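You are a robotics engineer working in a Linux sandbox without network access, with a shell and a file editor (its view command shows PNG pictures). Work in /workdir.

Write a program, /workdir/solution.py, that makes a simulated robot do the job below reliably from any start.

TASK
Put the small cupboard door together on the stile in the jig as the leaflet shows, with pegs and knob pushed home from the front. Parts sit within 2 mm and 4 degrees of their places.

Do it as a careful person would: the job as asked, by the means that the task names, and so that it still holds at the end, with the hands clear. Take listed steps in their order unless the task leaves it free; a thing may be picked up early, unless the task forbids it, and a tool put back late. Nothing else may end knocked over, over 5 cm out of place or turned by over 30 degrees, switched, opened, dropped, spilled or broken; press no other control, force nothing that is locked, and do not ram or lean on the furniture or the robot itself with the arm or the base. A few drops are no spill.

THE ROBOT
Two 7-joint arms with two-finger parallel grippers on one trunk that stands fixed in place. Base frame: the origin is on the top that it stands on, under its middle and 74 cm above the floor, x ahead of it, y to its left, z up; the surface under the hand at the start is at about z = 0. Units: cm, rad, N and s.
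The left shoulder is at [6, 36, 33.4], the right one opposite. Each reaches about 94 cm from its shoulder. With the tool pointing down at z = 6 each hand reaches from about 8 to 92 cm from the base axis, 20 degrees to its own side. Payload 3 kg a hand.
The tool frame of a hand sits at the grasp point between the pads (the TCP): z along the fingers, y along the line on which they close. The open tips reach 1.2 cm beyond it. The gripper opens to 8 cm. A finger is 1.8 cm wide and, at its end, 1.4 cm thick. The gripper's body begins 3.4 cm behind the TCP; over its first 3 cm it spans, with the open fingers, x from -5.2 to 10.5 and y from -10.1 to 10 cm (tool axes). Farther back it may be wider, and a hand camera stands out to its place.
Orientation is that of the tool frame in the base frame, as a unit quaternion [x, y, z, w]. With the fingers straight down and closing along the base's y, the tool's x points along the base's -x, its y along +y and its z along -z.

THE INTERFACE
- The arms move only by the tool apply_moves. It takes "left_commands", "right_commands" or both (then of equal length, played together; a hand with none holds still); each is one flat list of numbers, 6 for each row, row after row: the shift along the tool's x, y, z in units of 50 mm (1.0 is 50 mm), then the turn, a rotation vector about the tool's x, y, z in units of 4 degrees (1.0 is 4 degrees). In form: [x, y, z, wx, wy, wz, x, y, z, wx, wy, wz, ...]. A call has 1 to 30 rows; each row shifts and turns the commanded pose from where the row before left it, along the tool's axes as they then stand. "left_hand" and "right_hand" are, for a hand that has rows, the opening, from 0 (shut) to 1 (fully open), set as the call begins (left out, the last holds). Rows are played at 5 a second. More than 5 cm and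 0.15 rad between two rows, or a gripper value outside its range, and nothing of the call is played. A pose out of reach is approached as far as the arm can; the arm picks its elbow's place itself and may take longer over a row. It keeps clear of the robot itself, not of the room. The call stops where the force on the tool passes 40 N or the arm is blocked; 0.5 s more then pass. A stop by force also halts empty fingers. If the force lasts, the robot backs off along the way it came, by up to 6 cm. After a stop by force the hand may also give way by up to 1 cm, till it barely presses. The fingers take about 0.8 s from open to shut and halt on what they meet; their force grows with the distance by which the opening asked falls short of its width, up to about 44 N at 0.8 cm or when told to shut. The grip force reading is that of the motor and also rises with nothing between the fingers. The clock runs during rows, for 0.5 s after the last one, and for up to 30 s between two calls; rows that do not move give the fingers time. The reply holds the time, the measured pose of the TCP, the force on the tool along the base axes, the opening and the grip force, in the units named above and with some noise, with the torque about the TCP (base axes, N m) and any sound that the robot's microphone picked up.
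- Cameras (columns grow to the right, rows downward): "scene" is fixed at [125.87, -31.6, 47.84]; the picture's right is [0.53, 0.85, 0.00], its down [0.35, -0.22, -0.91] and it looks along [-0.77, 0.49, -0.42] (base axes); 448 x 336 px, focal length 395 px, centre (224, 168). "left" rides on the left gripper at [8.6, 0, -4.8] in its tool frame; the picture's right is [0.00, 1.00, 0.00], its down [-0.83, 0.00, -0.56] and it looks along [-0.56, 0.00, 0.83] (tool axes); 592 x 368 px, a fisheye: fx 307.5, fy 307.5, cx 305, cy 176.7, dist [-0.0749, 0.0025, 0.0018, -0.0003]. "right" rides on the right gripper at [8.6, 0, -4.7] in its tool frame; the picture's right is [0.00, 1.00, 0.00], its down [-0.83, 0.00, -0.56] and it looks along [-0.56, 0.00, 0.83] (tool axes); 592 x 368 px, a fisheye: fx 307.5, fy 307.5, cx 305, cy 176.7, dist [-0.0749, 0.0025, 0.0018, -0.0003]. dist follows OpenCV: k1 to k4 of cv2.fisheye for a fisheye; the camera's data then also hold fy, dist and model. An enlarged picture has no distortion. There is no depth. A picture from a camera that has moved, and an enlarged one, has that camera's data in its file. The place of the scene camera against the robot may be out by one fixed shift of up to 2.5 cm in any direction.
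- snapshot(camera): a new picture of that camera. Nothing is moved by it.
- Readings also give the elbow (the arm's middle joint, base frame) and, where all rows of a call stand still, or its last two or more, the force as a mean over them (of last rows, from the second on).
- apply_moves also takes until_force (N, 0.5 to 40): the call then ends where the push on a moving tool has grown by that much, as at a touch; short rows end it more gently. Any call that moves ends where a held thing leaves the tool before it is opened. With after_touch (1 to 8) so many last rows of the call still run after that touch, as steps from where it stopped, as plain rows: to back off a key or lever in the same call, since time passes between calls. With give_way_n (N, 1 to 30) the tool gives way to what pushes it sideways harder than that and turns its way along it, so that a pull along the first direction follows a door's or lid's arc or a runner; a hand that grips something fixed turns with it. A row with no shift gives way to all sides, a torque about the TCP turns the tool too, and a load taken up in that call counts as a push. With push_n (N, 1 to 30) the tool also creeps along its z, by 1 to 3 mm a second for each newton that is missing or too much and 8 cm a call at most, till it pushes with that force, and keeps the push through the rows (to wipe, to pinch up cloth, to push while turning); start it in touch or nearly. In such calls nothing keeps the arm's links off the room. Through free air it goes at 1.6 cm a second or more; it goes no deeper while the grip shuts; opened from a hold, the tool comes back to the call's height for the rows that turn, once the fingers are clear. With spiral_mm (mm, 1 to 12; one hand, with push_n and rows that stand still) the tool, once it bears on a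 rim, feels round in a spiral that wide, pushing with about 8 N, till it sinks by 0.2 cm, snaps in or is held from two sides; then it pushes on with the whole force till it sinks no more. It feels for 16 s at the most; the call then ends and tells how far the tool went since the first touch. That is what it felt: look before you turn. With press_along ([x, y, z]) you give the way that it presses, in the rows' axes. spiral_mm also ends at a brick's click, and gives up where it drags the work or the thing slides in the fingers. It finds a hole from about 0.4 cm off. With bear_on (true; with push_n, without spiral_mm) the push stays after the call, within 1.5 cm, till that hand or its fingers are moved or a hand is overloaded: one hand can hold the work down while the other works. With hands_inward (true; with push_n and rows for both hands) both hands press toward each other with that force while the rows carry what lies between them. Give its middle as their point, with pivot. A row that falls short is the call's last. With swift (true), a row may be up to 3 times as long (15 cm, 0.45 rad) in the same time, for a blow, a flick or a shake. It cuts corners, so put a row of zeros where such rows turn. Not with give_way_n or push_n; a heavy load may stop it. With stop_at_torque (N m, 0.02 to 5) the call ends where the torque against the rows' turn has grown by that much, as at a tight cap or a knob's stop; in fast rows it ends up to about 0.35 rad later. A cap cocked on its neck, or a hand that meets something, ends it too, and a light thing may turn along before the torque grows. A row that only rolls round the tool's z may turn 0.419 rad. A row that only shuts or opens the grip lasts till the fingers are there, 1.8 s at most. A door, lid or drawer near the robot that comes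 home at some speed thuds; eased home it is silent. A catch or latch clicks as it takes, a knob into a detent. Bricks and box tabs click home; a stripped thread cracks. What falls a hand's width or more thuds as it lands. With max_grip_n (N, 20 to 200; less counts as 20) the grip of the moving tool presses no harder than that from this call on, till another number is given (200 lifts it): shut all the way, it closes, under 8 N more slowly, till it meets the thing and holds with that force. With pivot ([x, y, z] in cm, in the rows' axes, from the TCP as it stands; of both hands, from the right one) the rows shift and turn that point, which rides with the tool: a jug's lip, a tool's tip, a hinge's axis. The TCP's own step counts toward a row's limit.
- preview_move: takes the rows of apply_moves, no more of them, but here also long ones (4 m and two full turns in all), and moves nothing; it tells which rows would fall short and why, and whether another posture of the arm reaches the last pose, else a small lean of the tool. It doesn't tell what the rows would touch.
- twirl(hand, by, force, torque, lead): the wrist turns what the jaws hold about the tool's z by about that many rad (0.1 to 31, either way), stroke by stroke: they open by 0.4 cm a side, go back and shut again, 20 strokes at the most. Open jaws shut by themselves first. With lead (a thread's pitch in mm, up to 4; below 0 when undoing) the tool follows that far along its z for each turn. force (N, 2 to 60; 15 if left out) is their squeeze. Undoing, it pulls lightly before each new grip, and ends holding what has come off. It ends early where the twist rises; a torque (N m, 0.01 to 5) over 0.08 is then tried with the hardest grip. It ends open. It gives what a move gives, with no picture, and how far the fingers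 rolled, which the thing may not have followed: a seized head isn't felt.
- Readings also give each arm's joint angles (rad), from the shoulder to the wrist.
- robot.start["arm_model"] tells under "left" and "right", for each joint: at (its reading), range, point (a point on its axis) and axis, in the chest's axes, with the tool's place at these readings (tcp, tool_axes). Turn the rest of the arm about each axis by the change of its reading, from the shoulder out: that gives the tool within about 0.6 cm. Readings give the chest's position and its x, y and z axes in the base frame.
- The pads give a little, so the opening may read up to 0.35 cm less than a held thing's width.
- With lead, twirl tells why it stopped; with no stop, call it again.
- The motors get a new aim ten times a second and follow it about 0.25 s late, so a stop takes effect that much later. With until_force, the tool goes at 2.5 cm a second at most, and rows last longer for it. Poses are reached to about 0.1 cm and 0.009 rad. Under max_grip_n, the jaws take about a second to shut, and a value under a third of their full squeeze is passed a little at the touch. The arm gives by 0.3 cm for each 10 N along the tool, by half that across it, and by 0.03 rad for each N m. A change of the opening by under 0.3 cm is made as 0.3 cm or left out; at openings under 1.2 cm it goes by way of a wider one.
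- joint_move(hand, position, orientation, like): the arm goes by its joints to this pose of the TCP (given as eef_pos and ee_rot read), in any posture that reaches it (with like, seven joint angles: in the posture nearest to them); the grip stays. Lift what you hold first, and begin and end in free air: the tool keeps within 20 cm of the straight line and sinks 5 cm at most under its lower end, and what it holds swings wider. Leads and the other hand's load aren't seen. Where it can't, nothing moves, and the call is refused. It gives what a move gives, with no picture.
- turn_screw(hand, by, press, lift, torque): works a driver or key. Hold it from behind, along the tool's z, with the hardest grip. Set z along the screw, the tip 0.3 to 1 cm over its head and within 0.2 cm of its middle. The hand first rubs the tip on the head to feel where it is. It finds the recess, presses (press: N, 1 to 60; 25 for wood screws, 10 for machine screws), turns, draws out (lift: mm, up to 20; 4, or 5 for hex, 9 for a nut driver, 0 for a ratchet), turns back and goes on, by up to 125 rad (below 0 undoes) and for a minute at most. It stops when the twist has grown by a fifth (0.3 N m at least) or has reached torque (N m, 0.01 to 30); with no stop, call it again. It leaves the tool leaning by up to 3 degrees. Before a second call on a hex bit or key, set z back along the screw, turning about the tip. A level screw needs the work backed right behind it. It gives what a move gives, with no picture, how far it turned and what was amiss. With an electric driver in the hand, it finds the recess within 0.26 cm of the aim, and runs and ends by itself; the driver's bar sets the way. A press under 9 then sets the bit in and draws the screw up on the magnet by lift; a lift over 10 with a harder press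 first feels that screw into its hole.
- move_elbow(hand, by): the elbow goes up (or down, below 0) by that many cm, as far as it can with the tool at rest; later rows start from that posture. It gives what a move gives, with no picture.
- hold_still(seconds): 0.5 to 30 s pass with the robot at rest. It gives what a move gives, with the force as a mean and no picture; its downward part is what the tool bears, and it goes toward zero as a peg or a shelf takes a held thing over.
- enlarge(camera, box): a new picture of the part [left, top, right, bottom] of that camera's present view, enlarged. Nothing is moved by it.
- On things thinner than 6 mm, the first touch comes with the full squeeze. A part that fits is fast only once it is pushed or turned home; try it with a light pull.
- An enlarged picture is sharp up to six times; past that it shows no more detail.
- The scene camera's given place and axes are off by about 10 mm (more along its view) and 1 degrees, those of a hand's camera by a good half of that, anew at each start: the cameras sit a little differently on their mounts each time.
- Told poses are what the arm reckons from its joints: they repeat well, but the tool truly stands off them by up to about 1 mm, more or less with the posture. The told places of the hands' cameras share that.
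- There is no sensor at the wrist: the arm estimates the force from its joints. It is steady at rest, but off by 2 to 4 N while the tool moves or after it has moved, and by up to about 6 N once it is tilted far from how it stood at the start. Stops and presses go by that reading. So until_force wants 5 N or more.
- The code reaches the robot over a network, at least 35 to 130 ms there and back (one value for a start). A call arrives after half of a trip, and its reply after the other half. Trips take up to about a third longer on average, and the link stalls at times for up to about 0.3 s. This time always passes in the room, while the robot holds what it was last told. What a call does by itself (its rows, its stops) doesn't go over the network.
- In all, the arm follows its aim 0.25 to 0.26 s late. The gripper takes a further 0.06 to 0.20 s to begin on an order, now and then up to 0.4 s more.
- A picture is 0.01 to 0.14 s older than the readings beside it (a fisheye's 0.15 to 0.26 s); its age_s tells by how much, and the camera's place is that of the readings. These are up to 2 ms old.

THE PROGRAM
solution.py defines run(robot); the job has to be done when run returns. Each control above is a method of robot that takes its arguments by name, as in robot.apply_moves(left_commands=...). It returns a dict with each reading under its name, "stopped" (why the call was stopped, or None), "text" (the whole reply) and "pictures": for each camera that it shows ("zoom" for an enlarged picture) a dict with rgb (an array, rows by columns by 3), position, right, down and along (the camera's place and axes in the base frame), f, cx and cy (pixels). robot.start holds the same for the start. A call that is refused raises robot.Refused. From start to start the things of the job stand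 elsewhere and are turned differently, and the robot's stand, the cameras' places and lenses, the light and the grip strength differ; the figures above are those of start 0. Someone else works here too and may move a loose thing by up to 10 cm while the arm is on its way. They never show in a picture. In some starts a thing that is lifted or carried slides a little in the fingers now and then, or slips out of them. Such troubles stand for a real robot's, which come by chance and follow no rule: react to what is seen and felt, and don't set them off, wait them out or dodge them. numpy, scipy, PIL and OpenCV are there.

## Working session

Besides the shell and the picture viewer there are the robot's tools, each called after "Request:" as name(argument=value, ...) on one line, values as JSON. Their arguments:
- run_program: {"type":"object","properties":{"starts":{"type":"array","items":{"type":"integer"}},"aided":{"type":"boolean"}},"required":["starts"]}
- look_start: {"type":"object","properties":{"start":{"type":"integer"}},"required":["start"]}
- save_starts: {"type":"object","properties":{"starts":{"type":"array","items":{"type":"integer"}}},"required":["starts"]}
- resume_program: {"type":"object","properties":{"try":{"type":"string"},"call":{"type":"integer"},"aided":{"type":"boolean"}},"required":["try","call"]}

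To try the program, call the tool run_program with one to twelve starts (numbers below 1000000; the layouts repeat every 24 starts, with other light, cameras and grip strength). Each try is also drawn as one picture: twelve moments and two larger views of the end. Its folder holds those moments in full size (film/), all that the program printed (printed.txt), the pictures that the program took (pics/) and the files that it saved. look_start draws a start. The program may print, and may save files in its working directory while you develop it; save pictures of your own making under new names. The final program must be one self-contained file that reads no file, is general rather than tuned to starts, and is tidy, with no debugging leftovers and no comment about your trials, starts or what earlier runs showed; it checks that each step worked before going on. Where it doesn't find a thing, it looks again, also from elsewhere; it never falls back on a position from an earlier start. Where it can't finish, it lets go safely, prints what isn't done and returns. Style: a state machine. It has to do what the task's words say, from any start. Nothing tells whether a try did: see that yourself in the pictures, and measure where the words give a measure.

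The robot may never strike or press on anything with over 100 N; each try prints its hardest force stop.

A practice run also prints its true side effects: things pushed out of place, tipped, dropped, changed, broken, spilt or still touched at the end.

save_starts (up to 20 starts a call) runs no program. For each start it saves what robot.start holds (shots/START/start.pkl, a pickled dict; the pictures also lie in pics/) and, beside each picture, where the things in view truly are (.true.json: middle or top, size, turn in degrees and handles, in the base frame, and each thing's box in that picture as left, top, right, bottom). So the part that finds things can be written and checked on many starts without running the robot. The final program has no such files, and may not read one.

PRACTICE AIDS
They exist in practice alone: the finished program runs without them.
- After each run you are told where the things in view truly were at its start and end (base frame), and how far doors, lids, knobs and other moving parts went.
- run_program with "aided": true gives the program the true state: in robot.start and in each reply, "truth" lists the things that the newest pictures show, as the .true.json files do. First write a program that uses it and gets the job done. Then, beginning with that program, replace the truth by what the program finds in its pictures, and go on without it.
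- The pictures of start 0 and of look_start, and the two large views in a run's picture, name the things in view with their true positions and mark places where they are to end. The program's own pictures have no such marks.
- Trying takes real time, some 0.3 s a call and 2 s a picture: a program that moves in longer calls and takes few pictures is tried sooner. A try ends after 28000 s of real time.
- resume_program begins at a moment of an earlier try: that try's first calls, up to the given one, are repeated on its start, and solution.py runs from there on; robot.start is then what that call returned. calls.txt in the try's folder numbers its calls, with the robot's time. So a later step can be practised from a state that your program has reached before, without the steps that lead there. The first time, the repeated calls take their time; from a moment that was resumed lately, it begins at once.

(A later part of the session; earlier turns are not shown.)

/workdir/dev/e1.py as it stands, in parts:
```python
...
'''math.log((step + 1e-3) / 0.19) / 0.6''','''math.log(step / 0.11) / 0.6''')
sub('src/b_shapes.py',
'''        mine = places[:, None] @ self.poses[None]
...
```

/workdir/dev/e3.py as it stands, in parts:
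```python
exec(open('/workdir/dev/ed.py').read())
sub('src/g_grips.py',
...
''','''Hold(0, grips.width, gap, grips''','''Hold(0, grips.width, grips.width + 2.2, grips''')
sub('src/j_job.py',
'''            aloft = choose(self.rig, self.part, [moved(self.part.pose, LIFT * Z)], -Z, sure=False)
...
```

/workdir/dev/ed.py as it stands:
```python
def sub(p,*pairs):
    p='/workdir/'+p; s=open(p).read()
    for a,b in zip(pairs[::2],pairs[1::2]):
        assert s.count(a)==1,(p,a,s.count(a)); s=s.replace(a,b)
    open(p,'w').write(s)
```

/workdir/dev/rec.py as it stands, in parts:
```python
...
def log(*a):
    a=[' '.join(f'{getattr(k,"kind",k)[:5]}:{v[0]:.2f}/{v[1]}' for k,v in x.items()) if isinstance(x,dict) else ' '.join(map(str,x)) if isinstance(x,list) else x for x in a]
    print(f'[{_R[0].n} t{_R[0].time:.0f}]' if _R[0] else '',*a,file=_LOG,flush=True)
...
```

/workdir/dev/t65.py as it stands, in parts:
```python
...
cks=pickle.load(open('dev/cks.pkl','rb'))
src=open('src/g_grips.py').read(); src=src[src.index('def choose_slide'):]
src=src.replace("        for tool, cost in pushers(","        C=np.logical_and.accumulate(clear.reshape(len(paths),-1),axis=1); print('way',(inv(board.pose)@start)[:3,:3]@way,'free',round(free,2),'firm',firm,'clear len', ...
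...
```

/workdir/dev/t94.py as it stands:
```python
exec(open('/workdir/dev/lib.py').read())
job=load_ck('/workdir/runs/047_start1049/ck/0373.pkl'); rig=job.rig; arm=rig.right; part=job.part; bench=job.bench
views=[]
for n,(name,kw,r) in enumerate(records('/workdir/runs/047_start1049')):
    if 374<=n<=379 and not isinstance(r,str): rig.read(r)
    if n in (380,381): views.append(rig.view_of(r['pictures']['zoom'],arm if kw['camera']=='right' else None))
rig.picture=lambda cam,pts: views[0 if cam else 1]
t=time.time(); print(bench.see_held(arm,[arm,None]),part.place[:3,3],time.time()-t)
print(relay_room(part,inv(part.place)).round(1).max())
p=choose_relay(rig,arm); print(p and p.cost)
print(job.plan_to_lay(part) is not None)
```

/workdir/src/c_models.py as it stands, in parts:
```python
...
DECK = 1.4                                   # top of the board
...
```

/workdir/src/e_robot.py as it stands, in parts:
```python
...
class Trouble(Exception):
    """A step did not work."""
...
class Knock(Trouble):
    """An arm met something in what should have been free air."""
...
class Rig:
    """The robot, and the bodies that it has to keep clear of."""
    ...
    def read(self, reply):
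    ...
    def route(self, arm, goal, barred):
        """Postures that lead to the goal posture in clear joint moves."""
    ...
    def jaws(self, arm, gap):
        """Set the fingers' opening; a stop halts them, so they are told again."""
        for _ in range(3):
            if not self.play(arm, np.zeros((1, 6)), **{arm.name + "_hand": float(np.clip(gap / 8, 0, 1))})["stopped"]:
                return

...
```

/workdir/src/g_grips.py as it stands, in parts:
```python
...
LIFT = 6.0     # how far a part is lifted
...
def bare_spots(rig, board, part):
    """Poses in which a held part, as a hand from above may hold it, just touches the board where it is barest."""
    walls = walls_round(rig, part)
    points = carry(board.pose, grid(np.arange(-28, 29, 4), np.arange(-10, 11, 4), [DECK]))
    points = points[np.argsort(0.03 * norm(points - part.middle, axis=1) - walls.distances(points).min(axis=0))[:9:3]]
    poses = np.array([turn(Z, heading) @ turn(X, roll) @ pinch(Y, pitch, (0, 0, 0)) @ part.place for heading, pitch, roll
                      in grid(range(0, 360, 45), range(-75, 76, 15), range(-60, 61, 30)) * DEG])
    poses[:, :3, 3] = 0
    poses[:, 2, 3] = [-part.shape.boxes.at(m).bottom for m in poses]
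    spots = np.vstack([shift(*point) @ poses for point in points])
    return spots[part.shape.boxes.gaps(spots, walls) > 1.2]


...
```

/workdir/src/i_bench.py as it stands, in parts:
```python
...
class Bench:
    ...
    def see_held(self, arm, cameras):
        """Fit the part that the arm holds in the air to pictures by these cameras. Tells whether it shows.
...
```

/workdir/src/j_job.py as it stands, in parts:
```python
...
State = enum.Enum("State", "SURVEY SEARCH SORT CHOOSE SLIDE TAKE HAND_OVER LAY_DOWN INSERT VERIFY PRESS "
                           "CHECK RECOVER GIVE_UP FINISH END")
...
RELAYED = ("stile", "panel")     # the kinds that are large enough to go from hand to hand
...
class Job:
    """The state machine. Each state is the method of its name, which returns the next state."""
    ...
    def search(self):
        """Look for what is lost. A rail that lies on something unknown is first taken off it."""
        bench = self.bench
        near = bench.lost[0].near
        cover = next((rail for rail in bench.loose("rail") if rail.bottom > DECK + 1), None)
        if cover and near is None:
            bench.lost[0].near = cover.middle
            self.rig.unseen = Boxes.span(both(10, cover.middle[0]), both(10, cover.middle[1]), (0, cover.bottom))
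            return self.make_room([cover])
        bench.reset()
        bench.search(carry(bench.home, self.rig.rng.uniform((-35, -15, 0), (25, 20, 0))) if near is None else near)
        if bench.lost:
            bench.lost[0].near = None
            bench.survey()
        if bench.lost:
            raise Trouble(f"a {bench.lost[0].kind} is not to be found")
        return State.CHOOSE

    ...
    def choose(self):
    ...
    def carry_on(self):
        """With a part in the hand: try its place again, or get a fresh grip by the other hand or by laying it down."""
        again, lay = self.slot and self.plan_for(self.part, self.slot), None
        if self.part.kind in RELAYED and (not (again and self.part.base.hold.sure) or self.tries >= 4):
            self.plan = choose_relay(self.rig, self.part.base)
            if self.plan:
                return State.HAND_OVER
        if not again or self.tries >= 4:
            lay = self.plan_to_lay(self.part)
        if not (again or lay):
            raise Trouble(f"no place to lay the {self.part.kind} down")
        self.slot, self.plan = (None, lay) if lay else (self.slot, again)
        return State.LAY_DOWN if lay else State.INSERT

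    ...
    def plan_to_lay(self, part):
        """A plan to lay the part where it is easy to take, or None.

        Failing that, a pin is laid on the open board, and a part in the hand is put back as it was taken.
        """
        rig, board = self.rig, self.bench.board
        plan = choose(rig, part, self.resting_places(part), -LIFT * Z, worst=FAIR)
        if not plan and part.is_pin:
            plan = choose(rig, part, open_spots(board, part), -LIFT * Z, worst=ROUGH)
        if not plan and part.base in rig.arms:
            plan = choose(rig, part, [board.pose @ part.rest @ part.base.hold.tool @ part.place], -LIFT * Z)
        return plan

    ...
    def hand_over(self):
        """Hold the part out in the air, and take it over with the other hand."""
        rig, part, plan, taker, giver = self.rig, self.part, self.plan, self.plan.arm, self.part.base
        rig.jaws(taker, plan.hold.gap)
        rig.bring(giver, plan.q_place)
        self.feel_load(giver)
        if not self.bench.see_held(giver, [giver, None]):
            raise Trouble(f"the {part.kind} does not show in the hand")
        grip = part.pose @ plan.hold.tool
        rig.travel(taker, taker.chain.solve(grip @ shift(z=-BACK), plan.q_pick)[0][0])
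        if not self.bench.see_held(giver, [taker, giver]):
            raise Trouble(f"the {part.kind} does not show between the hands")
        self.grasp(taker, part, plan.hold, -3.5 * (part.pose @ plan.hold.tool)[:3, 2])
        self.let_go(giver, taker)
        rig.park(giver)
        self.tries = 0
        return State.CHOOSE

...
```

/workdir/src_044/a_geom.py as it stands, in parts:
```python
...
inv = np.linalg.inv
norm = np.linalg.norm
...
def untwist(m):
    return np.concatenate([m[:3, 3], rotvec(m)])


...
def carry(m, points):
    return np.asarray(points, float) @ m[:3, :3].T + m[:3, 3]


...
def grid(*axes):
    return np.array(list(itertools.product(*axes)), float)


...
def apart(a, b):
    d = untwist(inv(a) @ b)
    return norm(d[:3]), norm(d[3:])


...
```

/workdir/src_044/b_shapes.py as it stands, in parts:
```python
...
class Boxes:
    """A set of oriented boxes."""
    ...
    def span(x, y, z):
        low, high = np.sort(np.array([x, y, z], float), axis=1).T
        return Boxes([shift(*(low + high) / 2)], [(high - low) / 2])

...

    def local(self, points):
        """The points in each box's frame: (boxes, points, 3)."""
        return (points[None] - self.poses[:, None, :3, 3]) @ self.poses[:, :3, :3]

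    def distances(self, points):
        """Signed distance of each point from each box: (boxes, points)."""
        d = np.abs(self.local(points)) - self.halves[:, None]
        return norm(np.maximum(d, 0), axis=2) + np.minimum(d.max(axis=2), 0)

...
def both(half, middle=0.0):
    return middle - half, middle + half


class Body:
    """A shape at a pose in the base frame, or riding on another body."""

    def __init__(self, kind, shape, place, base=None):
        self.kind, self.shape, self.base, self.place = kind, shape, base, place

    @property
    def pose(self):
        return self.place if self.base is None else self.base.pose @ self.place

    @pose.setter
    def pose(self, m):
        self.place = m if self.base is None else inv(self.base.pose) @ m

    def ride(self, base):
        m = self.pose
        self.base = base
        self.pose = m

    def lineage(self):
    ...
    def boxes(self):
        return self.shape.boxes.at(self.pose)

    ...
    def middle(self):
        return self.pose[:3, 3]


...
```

```bash
cd /workdir && export OMP_NUM_THREADS=1 && python3 - <<'E'
exec(open('dev/ed.py').read())
sub('src/b_shapes.py','''    def local(self, points):''','''    @property
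    def bottom(self):
        """The height of the lowest corner."""
        return (self.poses[:, 2, 3] - (np.abs(self.poses[:, 2, :3]) * self.halves).sum(axis=1)).min()

    def local(self, points):''')
sub('src/j_job.py','rail.bottom > DECK','rail.boxes.bottom > DECK',
'''            self.rig.unseen = Boxes.span(both(10, cover.middle[0]), both(10, cover.middle[1]), (0, cover.bottom))''',
'''            self.rig.unseen = Boxes.span(both(10, cover.middle[0]), both(10, cover.middle[1]), (0, cover.boxes.bottom))''',
'''        Failing that, a pin is laid on the open board, and a part in the hand is put back as it was taken.
''','''        Failing that, a pin is laid on the open board, and so is any part that is in the hand, as flat as may be.
''',
'''            plan = choose(rig, part, [board.pose @ part.rest @ part.base.hold.tool @ part.place], -LIFT * Z)
''','''            plan = choose(rig, part, bare_spots(rig, board, part), -LIFT * Z, lambda _, spots: 2 * spots[:, 2, 3])
''',
'''        if self.part.kind in RELAYED and (not (again and self.part.base.hold.sure) or self.tries >= 4):
''','''        if self.part.kind in RELAYED and (not (again and self.part.base.hold.sure) or self.tries >= 4) and self.tries < 6:
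''',
'''        if not self.bench.see_held(giver, [giver, None]):
            raise Trouble(f"the {part.kind} does not show in the hand")
''','''        if not self.bench.see_held(giver, [giver, None]):
            raise Trouble(f"the {part.kind} does not show in the hand")
        if np.dot(apart(part.pose, plan.target), (1, 8)) > 3:
            return State.CHOOSE
''')
E
cat >> dev/t94.py <<'E'
t=time.time(); p=job.plan_to_lay(part); print(time.time()-t,p.cost,untwist(inv(bench.board.pose)@p.target),p.q_place,(p.target@p.hold.tool)[:3,2])
E
python3 dev/t94.py
cat > dev/inject2.py <<'E'


# development only: lets parts fall somewhere on the way, to practise the recovery
_CFG = eval(open('/workdir/dev/drops.txt').read())
_travel, _insert, _jobinit = Rig.travel, Job.insert, Job.__init__
_D = {}
def _init(self, robot):
    _jobinit(self, robot)
    import zlib
    r = _D['rng'] = np.random.default_rng(zlib.crc32(robot.start['pictures']['scene']['rgb'].tobytes()))
    for kind, n in dict(rail=3, panel=2, stile=1, peg=4, knob=1).items():
        _D[kind] = [False] * n
        if r.uniform() < _CFG.get(kind, 0): _D[kind][r.integers(n)] = True
Job.__init__ = _init
def _dropping_insert(self):
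    _D['due'] = self.tries == 0 and bool(_D.get(self.part.kind)) and _D[self.part.kind].pop(0)
    try: return _insert(self)
    finally: _D['due'] = False
Job.insert = _dropping_insert
def _dropping_travel(self, arm, goal):
    if not (_D.get('due') and arm.load): return _travel(self, arm, goal)
    _D['due'] = False
    nodes = np.vstack([arm.q, self.route(arm, goal, [])])
    s = _D['rng'].uniform(0, 0.9) * (len(nodes) - 1); k = int(s)
    with contextlib.suppress(NoWay):
        _travel(self, arm, nodes[k] + (s - k) * (nodes[k + 1] - nodes[k]))
    self.jaws(arm, 8)
    self.read(self.robot.hold_still(seconds=1.0))
    self.jaws(arm, 0)
    log("@@@ dropped", arm.load.kind, round(s, 2), arm.middle, arm.gap)
    raise Knock("dropped for practice")
Rig.travel = _dropping_travel
E
echo "dict(rail=0.5,panel=0.6,stile=0.4,peg=0.7,knob=0.3)" > dev/drops.txt; dev/build.sh dev/inject2.py
```

```text
seek panel [0.27, 0.41, 0.27, 0.24] [-0.383  0.169 -0.086  0.028  0.066  0.008]
seek panel [0.34, 0.57, 0.69, 0.72] [ 0.106  0.095 -0.174  0.101 -0.123 -0.024]
True [ 3.946 -0.052  1.399] 0.962529182434082
0.7
None
True
0.32811856269836426 13.412775546866564 [-16.001  -2.002   4.256   1.708   0.952   1.653] [ 0.565  0.789 -0.149  1.427 -0.069  1.426  1.245] [-0.354 -0.354 -0.866]
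2978 solution.py
```

```bash
cd /workdir && export OMP_NUM_THREADS=1 && python3 - <<'E'
exec(open('dev/ed.py').read())
sub('src/g_grips.py','''    points = carry(board.pose, grid(np.arange(-28, 29, 4), np.arange(-10, 11, 4), [DECK]))
    points = points[np.argsort(0.03 * norm(points - part.middle, axis=1) - walls.distances(points).min(axis=0))[:9:3]]
''','''    points = carry(board.pose, grid(np.arange(-28, 29, 4), np.arange(-10, 11, 2), [DECK]))
    points = points[np.argsort(-walls.distances(points).min(axis=0))[:8]]
''')
E
python3 dev/t94.py | tail -1; dev/build.sh dev/inject2.py
```

```text
0.9370546340942383 9.791385970035696 [-16.     -4.001   2.606   1.347   1.25    1.254] [ 0.765  0.606 -0.375  1.891  0.328  0.705  0.984] [-0.  0. -1.]
2978 solution.py
```

Request:
run_program(starts=[1056,1057,1058,1059,1060,1061,1062,1063,1064,1065,1066,1067], aided=true)

```text
start 1056: the program ran to its end; ended at 385 s after 192 calls; force stops 0; side effects: none; picture: runs/048_start1056/film.png
truly, at the start (base frame, cm): knob stile middle [58.3, 11.7, 3.0], turned 135.0 degrees; end rail middle [83.5, -5.2, 2.4], turned -178.0 degrees; middle rail middle [78.7, -0.8, 8.3], turned -57.0 degrees; end rail middle [49.4, -10.2, 2.4], turned -151.0 degrees; cherry door panel middle [30.1, 18.7, 6.5], turned 135.0 degrees; cherry door panel middle [24.8, 13.4, 6.5], turned 135.0 degrees; walnut peg middle [45.4, 24.8, 3.2], turned 135.0 degrees; walnut peg middle [42.2, 28.0, 3.2], turned 135.0 degrees; walnut peg middle [39.0, 31.2, 3.2], turned 135.0 degrees; walnut peg middle [35.8, 34.4, 3.2], turned 135.0 degrees; walnut door knob middle [36.2, 24.9, 3.2], turned 135.0 degrees; hinge stile middle [47.0, 0.3, 6.0], turned 135.0 degrees; door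 board middle [50.6, 3.9, 3.6], turned 135.0 degrees
truly, at the end (base frame, cm): knob stile middle [58.3, 11.7, 3.0], turned 135.0 degrees; end rail middle [54.1, -6.7, 12.1], turned 134.0 degrees; middle rail middle [47.0, 0.4, 12.1], turned -45.0 degrees; end rail middle [49.4, -10.2, 2.4], turned -151.0 degrees; cherry door panel middle [30.1, 18.7, 6.5], turned 135.0 degrees; cherry door panel middle [24.8, 13.4, 6.5], turned 135.0 degrees; walnut peg middle [45.4, 24.9, 3.2], turned 135.0 degrees; walnut peg middle [42.2, 28.0, 3.2], turned 135.0 degrees; walnut peg middle [39.0, 31.2, 3.2], turned 135.0 degrees; walnut peg middle [35.8, 34.4, 3.2], turned 135.0 degrees; walnut door knob middle [36.2, 24.9, 3.2], turned 135.0 degrees
Not done: end rail, panel, panel, knob stile, peg, peg, peg, peg, knob (no hand can get at the rail)
real 766 cpu 146

start 1057: the program ran to its end; ended at 527 s after 338 calls; force stops 1, the hardest at 42 N; side effects: none; picture: runs/048_start1057/film.png
truly, at the start (base frame, cm): knob stile middle [54.8, 8.1, 3.0], turned 135.0 degrees; end rail middle [50.6, -21.2, 2.4], turned -52.0 degrees; middle rail middle [55.6, -27.2, 2.4], turned -109.0 degrees; end rail middle [74.3, -14.1, 2.4], turned -46.0 degrees; cherry door panel middle [26.5, 15.2, 6.5], turned 135.0 degrees; cherry door panel middle [21.2, 9.9, 6.5], turned 135.0 degrees; walnut peg middle [41.8, 21.3, 3.2], turned 135.0 degrees; walnut peg middle [38.6, 24.5, 3.2], turned 135.0 degrees; walnut peg middle [35.5, 27.7, 3.2], turned 135.0 degrees; walnut peg middle [32.3, 30.9, 3.2], turned 135.0 degrees; walnut door knob middle [32.7, 21.4, 3.2], turned 135.0 degrees; hinge stile middle [43.5, -3.2, 6.0], turned 135.0 degrees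; door board middle [47.0, 0.3, 3.6], turned 135.0 degrees
truly, at the end (base frame, cm): knob stile middle [54.8, 8.1, 3.0], turned 135.0 degrees; end rail middle [50.6, -10.3, 12.1], turned 135.0 degrees; middle rail middle [43.5, -3.2, 12.1], turned -45.0 degrees; end rail middle [36.4, 3.9, 12.1], turned -45.0 degrees; cherry door panel middle [47.0, -6.8, 12.1], turned 135.0 degrees; cherry door panel middle [29.4, 2.9, 4.9], turned 113.0 degrees; walnut peg middle [41.8, 21.3, 3.2], turned 136.0 degrees; walnut peg middle [38.6, 24.5, 3.2], turned 136.0 degrees; walnut peg middle [35.4, 27.7, 3.2], turned 136.0 degrees; walnut peg middle [32.3, 30.9, 3.2], turned 136.0 degrees; walnut door knob middle [32.7, 21.4, 3.2], turned 135.0 degrees
Not done: panel, knob stile, peg, peg, peg, peg, knob (no hand can get at the panel)
real 980 cpu 122

start 1058: the program ran to its end; ended at 1329 s after 817 calls; force stops 0; side effects: none; picture: runs/048_start1058/film.png
truly, at the start (base frame, cm): knob stile middle [61.9, 29.3, 3.0], turned 135.0 degrees; end rail middle [61.2, 2.6, 2.4], turned 135.0 degrees; middle rail middle [76.4, 7.7, 2.4], turned -134.0 degrees; end rail middle [63.5, 12.4, 2.4], turned 62.0 degrees; cherry door panel middle [33.6, 36.4, 6.5], turned 135.0 degrees; cherry door panel middle [28.3, 31.1, 6.5], turned 135.0 degrees; walnut peg middle [48.9, 42.5, 3.2], turned 135.0 degrees; walnut peg middle [45.7, 45.7, 3.2], turned 135.0 degrees; walnut peg middle [42.5, 48.9, 3.2], turned 135.0 degrees; walnut peg middle [39.4, 52.1, 3.2], turned 135.0 degrees; walnut door knob middle [39.8, 42.6, 3.2], turned 135.0 degrees; hinge stile middle [50.6, 18.0, 6.0], turned 135.0 degrees; cupboard door leaflet middle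 [27.4, 5.0, 13.3], turned 132.0 degrees; door board middle [54.1, 21.6, 3.6], turned 135.0 degrees
truly, at the end (base frame, cm): knob stile middle [50.6, 18.0, 18.2], turned 135.0 degrees; end rail middle [57.7, 10.9, 12.1], turned 135.0 degrees; middle rail middle [50.6, 18.0, 12.1], turned 135.0 degrees; end rail middle [43.5, 25.0, 12.1], turned -45.0 degrees; cherry door panel middle [47.1, 21.5, 12.1], turned 135.0 degrees; cherry door panel middle [54.2, 14.4, 12.1], turned 135.0 degrees; walnut peg middle [44.0, 25.5, 17.9], turned 134.0 degrees; walnut peg middle [44.0, 25.5, 6.3], turned 136.0 degrees; walnut peg middle [58.2, 11.4, 6.3], turned 136.0 degrees; walnut peg middle [58.2, 11.4, 17.9], turned 138.0 degrees; walnut door knob middle [51.5, 18.9, 17.8], turned -35.0 degrees; folded orange t-shirt middle [44.4, -51.8, 3.1], turned -44.0 degrees
The door is together.
real 2111 cpu 289

start 1059: the program ran to its end; ended at 1167 s after 783 calls; force stops 0; side effects: none; picture: runs/048_start1059/film.png
truly, at the start (base frame, cm): knob stile middle [54.8, 15.2, 3.0], turned 135.0 degrees; end rail middle [41.2, -6.3, 2.4], turned -133.0 degrees; middle rail middle [64.3, -13.6, 8.3], turned 11.0 degrees; end rail middle [70.0, -12.0, 2.4], turned -35.0 degrees; cherry door panel middle [26.5, 22.3, 6.5], turned 135.0 degrees; cherry door panel middle [21.2, 17.0, 6.5], turned 135.0 degrees; walnut peg middle [41.8, 28.4, 3.2], turned 135.0 degrees; walnut peg middle [38.6, 31.6, 3.2], turned 135.0 degrees; walnut peg middle [35.5, 34.8, 3.2], turned 135.0 degrees; walnut peg middle [32.3, 37.9, 3.2], turned 135.0 degrees; walnut door knob middle [32.7, 28.5, 3.2], turned 135.0 degrees; hinge stile middle [43.5, 3.9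, 6.0], turned 135.0 degrees; door board middle [47.0, 7.4, 3.6], turned 135.0 degrees
truly, at the end (base frame, cm): knob stile middle [43.5, 3.9, 18.2], turned 135.0 degrees; end rail middle [36.4, 11.0, 12.1], turned -45.0 degrees; middle rail middle [43.5, 3.9, 12.1], turned -45.0 degrees; end rail middle [50.6, -3.1, 12.1], turned 135.0 degrees; cherry door panel middle [47.0, 0.4, 12.1], turned 135.0 degrees; cherry door panel middle [39.9, 7.5, 12.1], turned 135.0 degrees; walnut peg middle [37.0, 11.4, 6.3], turned 134.0 degrees; walnut peg middle [51.1, -2.7, 6.3], turned 134.0 degrees; walnut peg middle [51.1, -2.6, 17.9], turned 136.0 degrees; walnut peg middle [36.9, 11.4, 17.9], turned 136.0 degrees; walnut door knob middle [44.4, 4.8, 17.8], turned 134.0 degrees
The door is together.
real 2011 cpu 292

start 1060: the program ran to its end; ended at 608 s after 342 calls; force stops 0; side effects: none; picture: runs/048_start1060/film.png
truly, at the start (base frame, cm): knob stile middle [61.9, 29.3, 3.0], turned 135.0 degrees; end rail middle [74.3, 24.9, 2.4], turned -174.0 degrees; middle rail middle [48.7, 10.3, 4.4], turned -120.0 degrees; end rail middle [49.4, 8.8, 2.4], turned 55.0 degrees; cherry door panel middle [33.6, 36.4, 6.5], turned 135.0 degrees; cherry door panel middle [28.3, 31.1, 6.5], turned 135.0 degrees; walnut peg middle [48.9, 42.5, 3.2], turned 135.0 degrees; walnut peg middle [45.7, 45.7, 3.2], turned 135.0 degrees; walnut peg middle [42.5, 48.9, 3.2], turned 135.0 degrees; walnut peg middle [39.4, 52.1, 3.2], turned 135.0 degrees; walnut door knob middle [39.8, 42.6, 3.2], turned 135.0 degrees; hinge stile middle [50.6, 18.0, 6.0], turned 135.0 degrees; door board middle [54.1, 21.6, 3.6], turned 135.0 degrees; cupboard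 door leaflet middle [25.7, 3.0, 13.3], turned 144.0 degrees
truly, at the end (base frame, cm): knob stile middle [61.9, 29.3, 3.0], turned 135.0 degrees; end rail middle [57.7, 10.9, 12.1], turned 135.0 degrees; middle rail middle [50.6, 18.0, 12.1], turned -44.0 degrees; end rail middle [43.5, 25.1, 12.1], turned -45.0 degrees; cherry door panel middle [54.2, 14.5, 12.1], turned 135.0 degrees; cherry door panel middle [39.2, 16.7, 2.1], turned -133.0 degrees; walnut peg middle [48.9, 42.6, 3.2], turned 136.0 degrees; walnut peg middle [45.7, 45.7, 3.2], turned 136.0 degrees; walnut peg middle [42.5, 48.9, 3.2], turned 136.0 degrees; walnut peg middle [39.3, 52.1, 3.2], turned 136.0 degrees; walnut door knob middle [39.8, 42.6, 3.2], turned 135.0 degrees; folded orange t-shirt middle [44.4, -51.8, 3.1], turned -44.0 degrees
Not done: panel, knob stile, peg, peg, peg, peg, knob (no hand can get at the panel)
real 1107 cpu 178

start 1061: the program ran to its end; ended at 1437 s after 931 calls; force stops 0; side effects: none; picture: runs/048_start1061/film.png
truly, at the start (base frame, cm): knob stile middle [54.8, 8.1, 3.0], turned 135.0 degrees; end rail middle [40.2, -10.5, 2.4], turned 8.0 degrees; middle rail middle [64.7, -16.0, 5.0], turned -36.0 degrees; end rail middle [47.2, -20.6, 2.4], turned -153.0 degrees; cherry door panel middle [26.5, 15.2, 6.5], turned 135.0 degrees; cherry door panel middle [21.2, 9.9, 6.5], turned 135.0 degrees; walnut peg middle [41.8, 21.3, 3.2], turned 135.0 degrees; walnut peg middle [38.6, 24.5, 3.2], turned 135.0 degrees; walnut peg middle [35.5, 27.7, 3.2], turned 135.0 degrees; walnut peg middle [32.3, 30.9, 3.2], turned 135.0 degrees; walnut door knob middle [32.7, 21.4, 3.2], turned 135.0 degrees; hinge stile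 middle [43.5, -3.2, 6.0], turned 135.0 degrees; door board middle [47.0, 0.4, 3.6], turned 135.0 degrees; cupboard door leaflet middle [29.3, -30.1, 13.3], turned 129.0 degrees
truly, at the end (base frame, cm): knob stile middle [43.5, -3.3, 18.2], turned 135.0 degrees; end rail middle [50.6, -10.3, 12.1], turned 135.0 degrees; middle rail middle [43.5, -3.2, 12.1], turned 135.0 degrees; end rail middle [36.5, 3.8, 12.1], turned -45.0 degrees; cherry door panel middle [47.1, -6.8, 12.1], turned 135.0 degrees; cherry door panel middle [40.0, 0.3, 12.1], turned 135.0 degrees; walnut peg middle [37.0, 4.3, 17.9], turned 136.0 degrees; walnut peg middle [51.1, -9.8, 6.3], turned 136.0 degrees; walnut peg middle [36.9, 4.4, 6.3], turned 136.0 degrees; walnut peg middle [51.1, -9.8, 17.9], turned 146.0 degrees; walnut door knob middle [44.5, -2.4, 17.9], turned -45.0 degrees; cupboard door leaflet middle [29.3, -30.1, 13.3], turned 129.0 degrees
The door is together.
real 2274 cpu 311

start 1062: the program ran to its end; ended at 1098 s after 525 calls; force stops 0; side effects: none; picture: runs/048_start1062/film.png
truly, at the start (base frame, cm): knob stile middle [54.8, 15.2, 3.0], turned 135.0 degrees; end rail middle [58.1, -4.7, 2.4], turned 1.0 degrees; middle rail middle [78.8, -9.8, 2.4], turned 9.0 degrees; end rail middle [64.9, -1.6, 2.4], turned 36.0 degrees; cherry door panel middle [26.5, 22.3, 6.5], turned 135.0 degrees; cherry door panel middle [21.2, 17.0, 6.5], turned 135.0 degrees; walnut peg middle [41.8, 28.4, 3.2], turned 135.0 degrees; walnut peg middle [38.7, 31.6, 3.2], turned 135.0 degrees; walnut peg middle [35.5, 34.7, 3.2], turned 135.0 degrees; walnut peg middle [32.3, 37.9, 3.2], turned 135.0 degrees; walnut door knob middle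 [32.7, 28.5, 3.2], turned 135.0 degrees; hinge stile middle [43.5, 3.9, 6.0], turned 135.0 degrees; door board middle [47.0, 7.4, 3.6], turned 135.0 degrees
truly, at the end (base frame, cm): knob stile middle [54.8, 15.2, 3.0], turned 135.0 degrees; end rail middle [36.5, 11.0, 12.1], turned -45.0 degrees; middle rail middle [43.5, 3.9, 12.1], turned -44.0 degrees; end rail middle [50.6, -3.2, 12.1], turned 135.0 degrees; cherry door panel middle [25.3, 16.7, 6.0], turned 135.0 degrees; cherry door panel middle [21.1, 16.9, 6.5], turned 135.0 degrees; walnut peg middle [41.8, 28.4, 3.2], turned 135.0 degrees; walnut peg middle [38.6, 31.6, 3.2], turned 135.0 degrees; walnut peg middle [35.5, 34.8, 3.2], turned 135.0 degrees; walnut peg middle [32.3, 38.0, 3.2], turned 135.0 degrees; walnut door knob middle [32.7, 28.5, 3.2], turned 135.0 degrees
Not done: panel, panel, knob stile, peg, peg, peg, peg, knob (no hand can get at the panel)
real 1795 cpu 418

start 1063: the program ran to its end; ended at 1265 s after 823 calls; force stops 0; side effects: none; picture: runs/048_start1063/film.png
truly, at the start (base frame, cm): knob stile middle [54.8, 8.1, 3.0], turned 135.0 degrees; end rail middle [67.9, -12.4, 8.3], turned 15.0 degrees; middle rail middle [70.4, -18.2, 2.4], turned 140.0 degrees; end rail middle [63.2, -6.1, 2.4], turned 49.0 degrees; cherry door panel middle [26.5, 15.2, 6.5], turned 135.0 degrees; cherry door panel middle [21.2, 9.9, 6.5], turned 135.0 degrees; walnut peg middle [41.8, 21.3, 3.2], turned 135.0 degrees; walnut peg middle [38.6, 24.5, 3.2], turned 135.0 degrees; walnut peg middle [35.5, 27.7, 3.2], turned 135.0 degrees; walnut peg middle [32.3, 30.9, 3.2], turned 135.0 degrees; walnut door knob middle [32.7, 21.4, 3.2], turned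 135.0 degrees; hinge stile middle [43.5, -3.2, 6.0], turned 135.0 degrees; door board middle [47.0, 0.4, 3.6], turned 135.0 degrees; cupboard door leaflet middle [27.3, -22.1, 13.3], turned 134.0 degrees
truly, at the end (base frame, cm): knob stile middle [43.6, -3.2, 18.2], turned 135.0 degrees; end rail middle [50.6, -10.2, 12.1], turned 135.0 degrees; middle rail middle [43.5, -3.2, 12.1], turned 135.0 degrees; end rail middle [36.5, 3.9, 12.1], turned -45.0 degrees; cherry door panel middle [47.1, -6.7, 12.1], turned 135.0 degrees; cherry door panel middle [40.0, 0.4, 12.1], turned 135.0 degrees; walnut peg middle [37.0, 4.4, 6.3], turned 136.0 degrees; walnut peg middle [51.1, -9.8, 6.3], turned 136.0 degrees; walnut peg middle [51.1, -9.7, 17.9], turned 134.0 degrees; walnut peg middle [37.0, 4.4, 17.9], turned 138.0 degrees; walnut door knob middle [44.5, -2.2, 17.8], turned -55.0 degrees
The door is together.
real 2032 cpu 271

start 1064: the program ran to its end; ended at 529 s after 315 calls; force stops 0; side effects: none; picture: runs/048_start1064/film.png
truly, at the start (base frame, cm): knob stile middle [51.3, 4.6, 3.0], turned 135.0 degrees; end rail middle [59.0, -24.4, 2.4], turned -140.0 degrees; middle rail middle [41.0, -19.0, 2.4], turned 17.0 degrees; end rail middle [70.9, -10.6, 2.4], turned -118.0 degrees; cherry door panel middle [23.0, 11.7, 6.5], turned 135.0 degrees; cherry door panel middle [17.7, 6.4, 6.5], turned 135.0 degrees; walnut peg middle [38.3, 17.8, 3.2], turned 135.0 degrees; walnut peg middle [35.1, 21.0, 3.2], turned 135.0 degrees; walnut peg middle [31.9, 24.1, 3.2], turned 135.0 degrees; walnut peg middle [28.7, 27.3, 3.2], turned 135.0 degrees; walnut door knob middle [29.2, 17.9, 3.2], turned 135.0 degrees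; hinge stile middle [40.0, -6.7, 6.0], turned 135.0 degrees; door board middle [43.5, -3.2, 3.6], turned 135.0 degrees; cupboard door leaflet middle [20.2, -21.9, 13.3], turned 136.0 degrees
truly, at the end (base frame, cm): knob stile middle [51.3, 4.6, 3.0], turned 135.0 degrees; end rail middle [32.9, 0.3, 12.1], turned -45.0 degrees; middle rail middle [39.9, -6.7, 12.1], turned -45.0 degrees; end rail middle [47.1, -13.8, 12.1], turned 135.0 degrees; cherry door panel middle [43.5, -10.2, 12.1], turned 135.0 degrees; cherry door panel middle [28.9, 13.2, 3.1], turned -115.0 degrees; walnut peg middle [38.3, 17.8, 3.2], turned 136.0 degrees; walnut peg middle [35.1, 21.0, 3.2], turned 136.0 degrees; walnut peg middle [31.9, 24.2, 3.2], turned 136.0 degrees; walnut peg middle [28.7, 27.4, 3.2], turned 136.0 degrees; walnut door knob middle [29.4, 18.3, 3.2], turned 139.0 degrees
Not done: panel, knob stile, peg, peg, peg, peg, knob (no hand can get at the panel)
real 919 cpu 124

start 1065: the program ran to its end; ended at 1181 s after 792 calls; force stops 0; side effects: none; picture: runs/048_start1065/film.png
truly, at the start (base frame, cm): knob stile middle [54.8, 8.1, 3.0], turned 135.0 degrees; end rail middle [49.9, -23.5, 2.4], turned 9.0 degrees; middle rail middle [40.9, -11.7, 2.4], turned 43.0 degrees; end rail middle [72.0, -21.2, 2.4], turned -75.0 degrees; cherry door panel middle [26.5, 15.2, 6.5], turned 135.0 degrees; cherry door panel middle [21.2, 9.9, 6.5], turned 135.0 degrees; walnut peg middle [41.8, 21.3, 3.2], turned 135.0 degrees; walnut peg middle [38.6, 24.5, 3.2], turned 135.0 degrees; walnut peg middle [35.5, 27.7, 3.2], turned 135.0 degrees; walnut peg middle [32.3, 30.9, 3.2], turned 135.0 degrees; walnut door knob middle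 [32.7, 21.4, 3.2], turned 135.0 degrees; hinge stile middle [43.5, -3.2, 6.0], turned 135.0 degrees; door board middle [47.0, 0.4, 3.6], turned 135.0 degrees
truly, at the end (base frame, cm): knob stile middle [43.4, -3.1, 18.2], turned 135.0 degrees; end rail middle [50.5, -10.2, 12.1], turned 135.0 degrees; middle rail middle [43.4, -3.1, 12.1], turned 135.0 degrees; end rail middle [36.4, 3.9, 12.1], turned -45.0 degrees; cherry door panel middle [46.9, -6.7, 12.1], turned 135.0 degrees; cherry door panel middle [39.9, 0.4, 12.1], turned -45.0 degrees; walnut peg middle [51.0, -9.7, 6.3], turned 136.0 degrees; walnut peg middle [36.9, 4.4, 6.3], turned 136.0 degrees; walnut peg middle [36.8, 4.4, 17.9], turned 136.0 degrees; walnut peg middle [51.0, -9.7, 17.9], turned 138.0 degrees; walnut door knob middle [44.3, -2.2, 17.8], turned 136.0 degrees; cupboard door leaflet middle [27.0, -29.9, 13.3], turned 137.0 degrees
The door is together.
real 2074 cpu 272

start 1066: the program ran to its end; ended at 1309 s after 825 calls; force stops 0; side effects: none; picture: runs/048_start1066/film.png
truly, at the start (base frame, cm): knob stile middle [54.8, 8.1, 3.0], turned 135.0 degrees; end rail middle [74.2, -16.8, 2.4], turned -66.0 degrees; middle rail middle [60.4, -6.9, 2.4], turned 65.0 degrees; end rail middle [81.2, -10.3, 2.4], turned -121.0 degrees; cherry door panel middle [26.5, 15.2, 6.5], turned 135.0 degrees; cherry door panel middle [21.2, 9.9, 6.5], turned 135.0 degrees; walnut peg middle [41.8, 21.3, 3.2], turned 135.0 degrees; walnut peg middle [38.6, 24.5, 3.2], turned 135.0 degrees; walnut peg middle [35.5, 27.7, 3.2], turned 135.0 degrees; walnut peg middle [32.3, 30.9, 3.2], turned 135.0 degrees; walnut door knob middle [32.7, 21.4, 3.2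], turned 135.0 degrees; hinge stile middle [43.5, -3.2, 6.0], turned 135.0 degrees; door board middle [47.0, 0.3, 3.6], turned 135.0 degrees
truly, at the end (base frame, cm): knob stile middle [43.5, -3.1, 18.2], turned 135.0 degrees; end rail middle [36.4, 3.9, 12.1], turned -45.0 degrees; middle rail middle [43.5, -3.1, 12.1], turned -45.0 degrees; end rail middle [50.6, -10.2, 12.1], turned 135.0 degrees; cherry door panel middle [47.0, -6.6, 12.1], turned 135.0 degrees; cherry door panel middle [39.9, 0.4, 12.1], turned 135.0 degrees; walnut peg middle [51.0, -9.7, 6.3], turned 136.0 degrees; walnut peg middle [51.0, -9.7, 17.9], turned 138.0 degrees; walnut peg middle [36.9, 4.4, 6.3], turned 136.0 degrees; walnut peg middle [36.9, 4.5, 17.9], turned 138.0 degrees; walnut door knob middle [44.4, -2.2, 17.8], turned 135.0 degrees
The door is together.
real 2139 cpu 311

start 1067: the program ran to its end; ended at 726 s after 409 calls; force stops 0; side effects: none; picture: runs/048_start1067/film.png
truly, at the start (base frame, cm): knob stile middle [61.9, 29.3, 3.0], turned 135.0 degrees; end rail middle [47.7, 12.2, 2.4], turned -125.0 degrees; middle rail middle [74.5, 9.9, 8.3], turned 167.0 degrees; end rail middle [68.4, 16.9, 2.4], turned 55.0 degrees; cherry door panel middle [33.6, 36.4, 6.5], turned 135.0 degrees; cherry door panel middle [28.3, 31.1, 6.5], turned 135.0 degrees; walnut peg middle [48.9, 42.5, 3.2], turned 135.0 degrees; walnut peg middle [45.7, 45.7, 3.2], turned 135.0 degrees; walnut peg middle [42.5, 48.9, 3.2], turned 135.0 degrees; walnut peg middle [39.4, 52.1, 3.2], turned 135.0 degrees; walnut door knob middle [39.8, 42.6, 3.2], turned 135.0 degrees; hinge stile middle [50.6, 18.0, 6.0], turned 135.0 degrees; door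 board middle [54.1, 21.6, 3.6], turned 135.0 degrees; cupboard door leaflet middle [26.7, 1.9, 13.3], turned 129.0 degrees
truly, at the end (base frame, cm): knob stile middle [61.9, 29.3, 3.0], turned 135.0 degrees; end rail middle [57.6, 11.0, 12.1], turned 135.0 degrees; middle rail middle [50.5, 18.1, 12.1], turned 135.0 degrees; end rail middle [43.5, 25.1, 12.1], turned -45.0 degrees; cherry door panel middle [39.0, 32.3, 3.6], turned 143.0 degrees; cherry door panel middle [54.1, 14.5, 12.1], turned 135.0 degrees; walnut peg middle [48.9, 42.6, 3.2], turned 136.0 degrees; walnut peg middle [45.7, 45.7, 3.2], turned 136.0 degrees; walnut peg middle [42.5, 48.9, 3.2], turned 136.0 degrees; walnut peg middle [39.3, 52.1, 3.2], turned 136.0 degrees; walnut door knob middle [39.8, 42.6, 3.2], turned 135.0 degrees; folded orange t-shirt middle [44.4, -51.8, 3.1], turned -44.0 degrees
Not done: panel, knob stile, peg, peg, peg, peg, knob (no hand can get at the panel)
real 1246 cpu 201
```

```bash
cd /workdir; for d in runs/048_*; do echo "== $d"; grep '@@@\|!!!\|found panel\|===== slide\|HAND_OVER\|stopped' $d/log.txt | grep -v 'for practice' | cut -c1-130 | awk '{k=$0; sub(/^\[[^]]*\]/,"",k); if(k!=p)print; p=k}' | head -24; done
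```

```text
== runs/048_start1056
[161 t291] !!! trouble in CHOOSE no hand can get at the rail
== runs/048_start1057
[228 t349] @@@ dropped panel 0.79 [29.44  4.61 25.85] 0.0
[261 t400] found panel [15.205  9.18   5.516 -0.184 -0.941  2.609]
[273 t426]    [apply_moves stopped] stopped in row 1 (right hand): the force on the tool passed its limit at 42 N (the re
[274 t426] !!! trouble in TAKE the fingers missed the panel
[314 t491] found panel [14.314 10.627  4.927 -0.241 -1.177  2.518]
[315 t491] !!! trouble in CHOOSE no hand can get at the panel
== runs/048_start1058
[80 t153] !!! trouble in INSERT the rail does not go in
[151 t267] @@@ dropped rail 0.37 [60.68  4.18 14.07] 0.0
[259 t446] !!! trouble in INSERT the rail does not go in
[495 t809] @@@ dropped peg 0.06 [50.23 43.12  9.31] 0.0
[696 t1139] @@@ dropped knob 0.38 [41.25 43.06 12.17] 0.0
== runs/048_start1059
[57 t118] ===== slide left [-5.61  13.801  2.452 -1.195 -1.232  1.227] [-19.06   14.664   2.437  -1.255  -1.135   1.13 ] [-0.002 -
[487 t741] @@@ dropped peg 0.01 [33.28 38.35  9.8 ] 0.0
[595 t908] @@@ dropped knob 1.46 [45.25 15.11 20.61] 0.0
== runs/048_start1060
[80 t159] ===== slide left [-5.713 12.41   2.448  1.273 -1.095 -1.072] [-17.525  12.977   2.394   1.086  -1.385  -1.358] [ 0.018 -
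[281 t476] @@@ dropped panel 0.68 [35.8  27.67 24.8 ] 0.0
[315 t536] found panel [ 7.02  13.902  2.184  1.181  1.222  1.248]
[316 t536] !!! trouble in CHOOSE no hand can get at the panel
== runs/048_start1061
[135 t241] @@@ dropped rail 0.28 [35.88 13.36 12.76] 0.0
[203 t358] !!! trouble in INSERT the rail does not go in
[306 t492]    [apply_moves stopped] stopped in row 6 (right hand): the held thing left the tool; the commanded pose is no
[306 t492] !!! trouble in TAKE the panel did not come up
[419 t674] !!! trouble in INSERT the stile does not go in
[437 t708]    [apply_moves stopped] stopped in row 3 (right hand): it sank and bears again, or is held from two sides; th
[517 t828] @@@ dropped peg 0.83 [42.67 11.85  7.03] 0.0
[610 t972] !!! trouble in TAKE the hand met something on its way to the peg
[760 t1190] @@@ dropped knob 1.34 [40.01 16.06 16.9 ] 0.0
== runs/048_start1062
[99 t192] !!! trouble in INSERT the rail does not go in
[227 t392] @@@ dropped panel 0.76 [27.1  18.37 27.12] 0.0
[315 t576] !!! trouble in SEARCH a panel is not to be found
[481 t992] found panel [24.994 11.711  6.438 -0.04   0.002  0.003]
[481 t992] !!! trouble in SEARCH a panel is not to be found
[506 t1058] found panel [21.932  8.748  6.039 -0.005  0.726  3.04 ]
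[507 t1058] !!! trouble in CHOOSE no hand can get at the panel
== runs/048_start1063
[58 t109] ===== slide right [-29.714  -3.408   2.419   0.098  -2.173  -2.174] [-30.001   2.575   2.421   0.045   2.202   2.203] [-
[280 t458] @@@ dropped stile 0.32 [54.15  6.12 14.4 ] 0.0
[578 t906] @@@ dropped knob 0.56 [33.61 22.37 13.32] 0.0
[649 t1038] !!! trouble in TAKE the fingers missed the knob
[684 t1080] !!! trouble in TAKE the right arm refuses every way
== runs/048_start1064
[58 t106] ===== slide left [-9.412 12.901  2.443  1.399  0.845  0.846] [-22.326  15.504   2.429   1.19    1.237   1.238] [ 0.002 -
[255 t420] @@@ dropped panel 1.29 [34.8   4.55 30.68] 0.0
[288 t476] found panel [21.936 -1.319  3.134  0.72   1.545  1.225]
[289 t476] !!! trouble in CHOOSE no hand can get at the panel
== runs/048_start1065
[57 t108] ===== slide left [-4.222 12.905  2.456  1.195 -1.234 -1.231] [13.566 14.922  2.484  1.31  -1.04  -1.037] [-0.001  0.002 
[254 t416] !!! trouble in INSERT the panel does not pass between the tenons
[259 t423] --- HAND_OVER
[461 t730] @@@ dropped peg 0.84 [56.38  1.8  16.63] 0.0
[502 t801] !!! trouble in TAKE the hand met something on its way to the peg
[592 t920] !!! trouble in LAY_DOWN the left arm refuses every way
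== runs/048_start1066
[106 t199]    [apply_moves stopped] stopped in row 7 (right hand): the held thing left the tool; the commanded pose is no
[106 t199] !!! trouble in TAKE the rail did not come up
[299 t490] @@@ dropped stile 1.19 [47.94  6.61 25.81] 0.0
[346 t570] --- HAND_OVER
[616 t983] @@@ dropped knob 1.34 [40.2  15.84 16.89] 0.0
[681 t1092] !!! trouble in INSERT the door is not where it was
== runs/048_start1067
[60 t138] ===== slide right [-2.106 11.112  2.437 -1.122 -1.342  1.338] [-17.012  11.132   2.389  -1.25   -1.15    1.146] [ 0.001 
[123 t251] !!! trouble in TAKE the fingers missed the rail
[271 t483] @@@ dropped panel 0.7 [35.61 30.21 26.5 ] 0.0
[331 t609] found panel [18.242  3.088  3.672  0.333  1.927 -1.86 ]
[378 t681] !!! trouble in CHOOSE no hand can get at the panel
```

```bash
cd /workdir && export OMP_NUM_THREADS=1 && grep -v 'track\|align\|measure\|pushed' runs/048_start1056/log.txt | cut -c1-170 | head -40; ls runs/048_start1056/ck | head -8; python3 - <<'E'
import cv2,numpy as np,glob
ims=[]
for s in (1056,1057,1060,1062,1064,1067):
    f=cv2.imread(f'runs/048_start{s}/film.png'); ims.append(f[600:,50:590])
cv2.imwrite('dev/m.png',np.vstack([np.hstack(ims[:3]),np.hstack(ims[3:])]))
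E
```

```text
[0 t0] --- SURVEY
[31 t46] scene 0.38 0.84
[31 t46] [-0.328  0.01  -0.056 -0.005  0.005  0.002] [ 0.481 -0.748 -0.514 -0.008  0.014  0.005] [-0.454  1.22  -0.191 -0.008 -0.012  0.013] 0.04 0.03 0.01 0.06 0.04 0.06
[31 t46] board board:0.88/1989 hinge:0.92/1792 stile:0.98/1474 panel:0.77/262 panel:0.80/257
[31 t46] find rail 0.88
[31 t46] found rail [-9.126 10.813  2.457  1.324  1.005  1.011]
[31 t46] find rail 0.8
[31 t46] found rail [-29.719 -16.894   2.424   1.472   0.648   0.645]
[31 t46] find rail 0.8
[31 t46] found rail [-23.226 -16.602   8.32    0.001   0.002  -0.203]
[32 t46] --- SORT
[35 t61] seek rail 0.97 [ 0.135 -0.061 -0.185 -0.003 -0.001 -0.001]
[35 t61] groove -1 0.01 0.52 13
[38 t67] seek rail 0.93 [-0.17   0.014  0.116  0.007 -0.006  0.003]
[38 t67] groove 1 0.44 0.53 20
[44 t79] seek rail 0.9 [-0.112 -0.109 -0.095 -0.004  0.009  0.004]
[44 t79] groove -1 0.04 0.39 20
[49 t90] seek rail 0.92 [ 0.102  0.017 -0.012  0.    -0.009 -0.005]
[49 t90] groove 1 0.65 0.79 20
[52 t98] seek rail 0.88 [ 0.105 -0.061 -0.14  -0.023 -0.003 -0.002]
[52 t98] groove -1 0.63 0.84 20
[57 t108] seek rail 0.89 [-0.223  0.061  0.118  0.016  0.002  0.005]
[57 t108] groove 1 0.84 0.91 20
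[57 t108] lead 2.0
[58 t108] ===== lay rail right 4.9 False x [-0.259  0.966 -0.   ] z [-0.184 -0.049 -0.982] at [-33.984  -8.329   3.523]
[65 t144] seek rail 0.81 0.81 0.81 0.81 [ 0.017  0.004 -0.013  0.002  0.004  0.   ]
[68 t150] shut 3.1 3.2 [ 1.2 -1.3  2.1] 38.5
[69 t152] --- LAY_DOWN
[73 t155] seek rail 0.9 [-0.104 -0.06   0.007  0.048 -0.003 -0.006]
[79 t162] seek rail 0.84 [-0.16   0.019  0.047  0.005  0.006 -0.003]
[80 t162] ===== middle rail right 0.9 True x [-0.     0.966 -0.259] z [ 0.001 -0.259 -0.966] at [-0.029  4.996 15.932]
[86 t178] seek rail 0.85 [ 0.02   0.044 -0.011 -0.001  0.002 -0.003]
[89 t184] shut 3.17 3.2 [ 1.8 -0.7 -0.4] 38.8
[95 t197] helper [  9.894 -17.079   1.736]
[98 t197] seek rail 0.9 [-0.079  0.03  -0.021  0.006  0.003  0.004]
[107 t204] seek rail 0.83 [ 0.034 -0.011 -0.066  0.007 -0.003  0.016]
[107 t204] entered 0.0 0.05 0.002
[117 t217] out middle rail -0.034 0.73 0.65 0.63 0.6 0.58 0.53 0.52 0.49
[118 t217] ===== end rail right 2.0 True x [ 0.001 -0.707 -0.707] z [ 0.     0.707 -0.707] at [-10.028   4.292  14.125]
[126 t240] seek rail 0.92 [ 0.031  0.003  0.016 -0.    -0.001 -0.002]
0031.pkl
0057.pkl
0079.pkl
0117.pkl
0160.pkl
0164.pkl
0166.pkl
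0168.pkl
```

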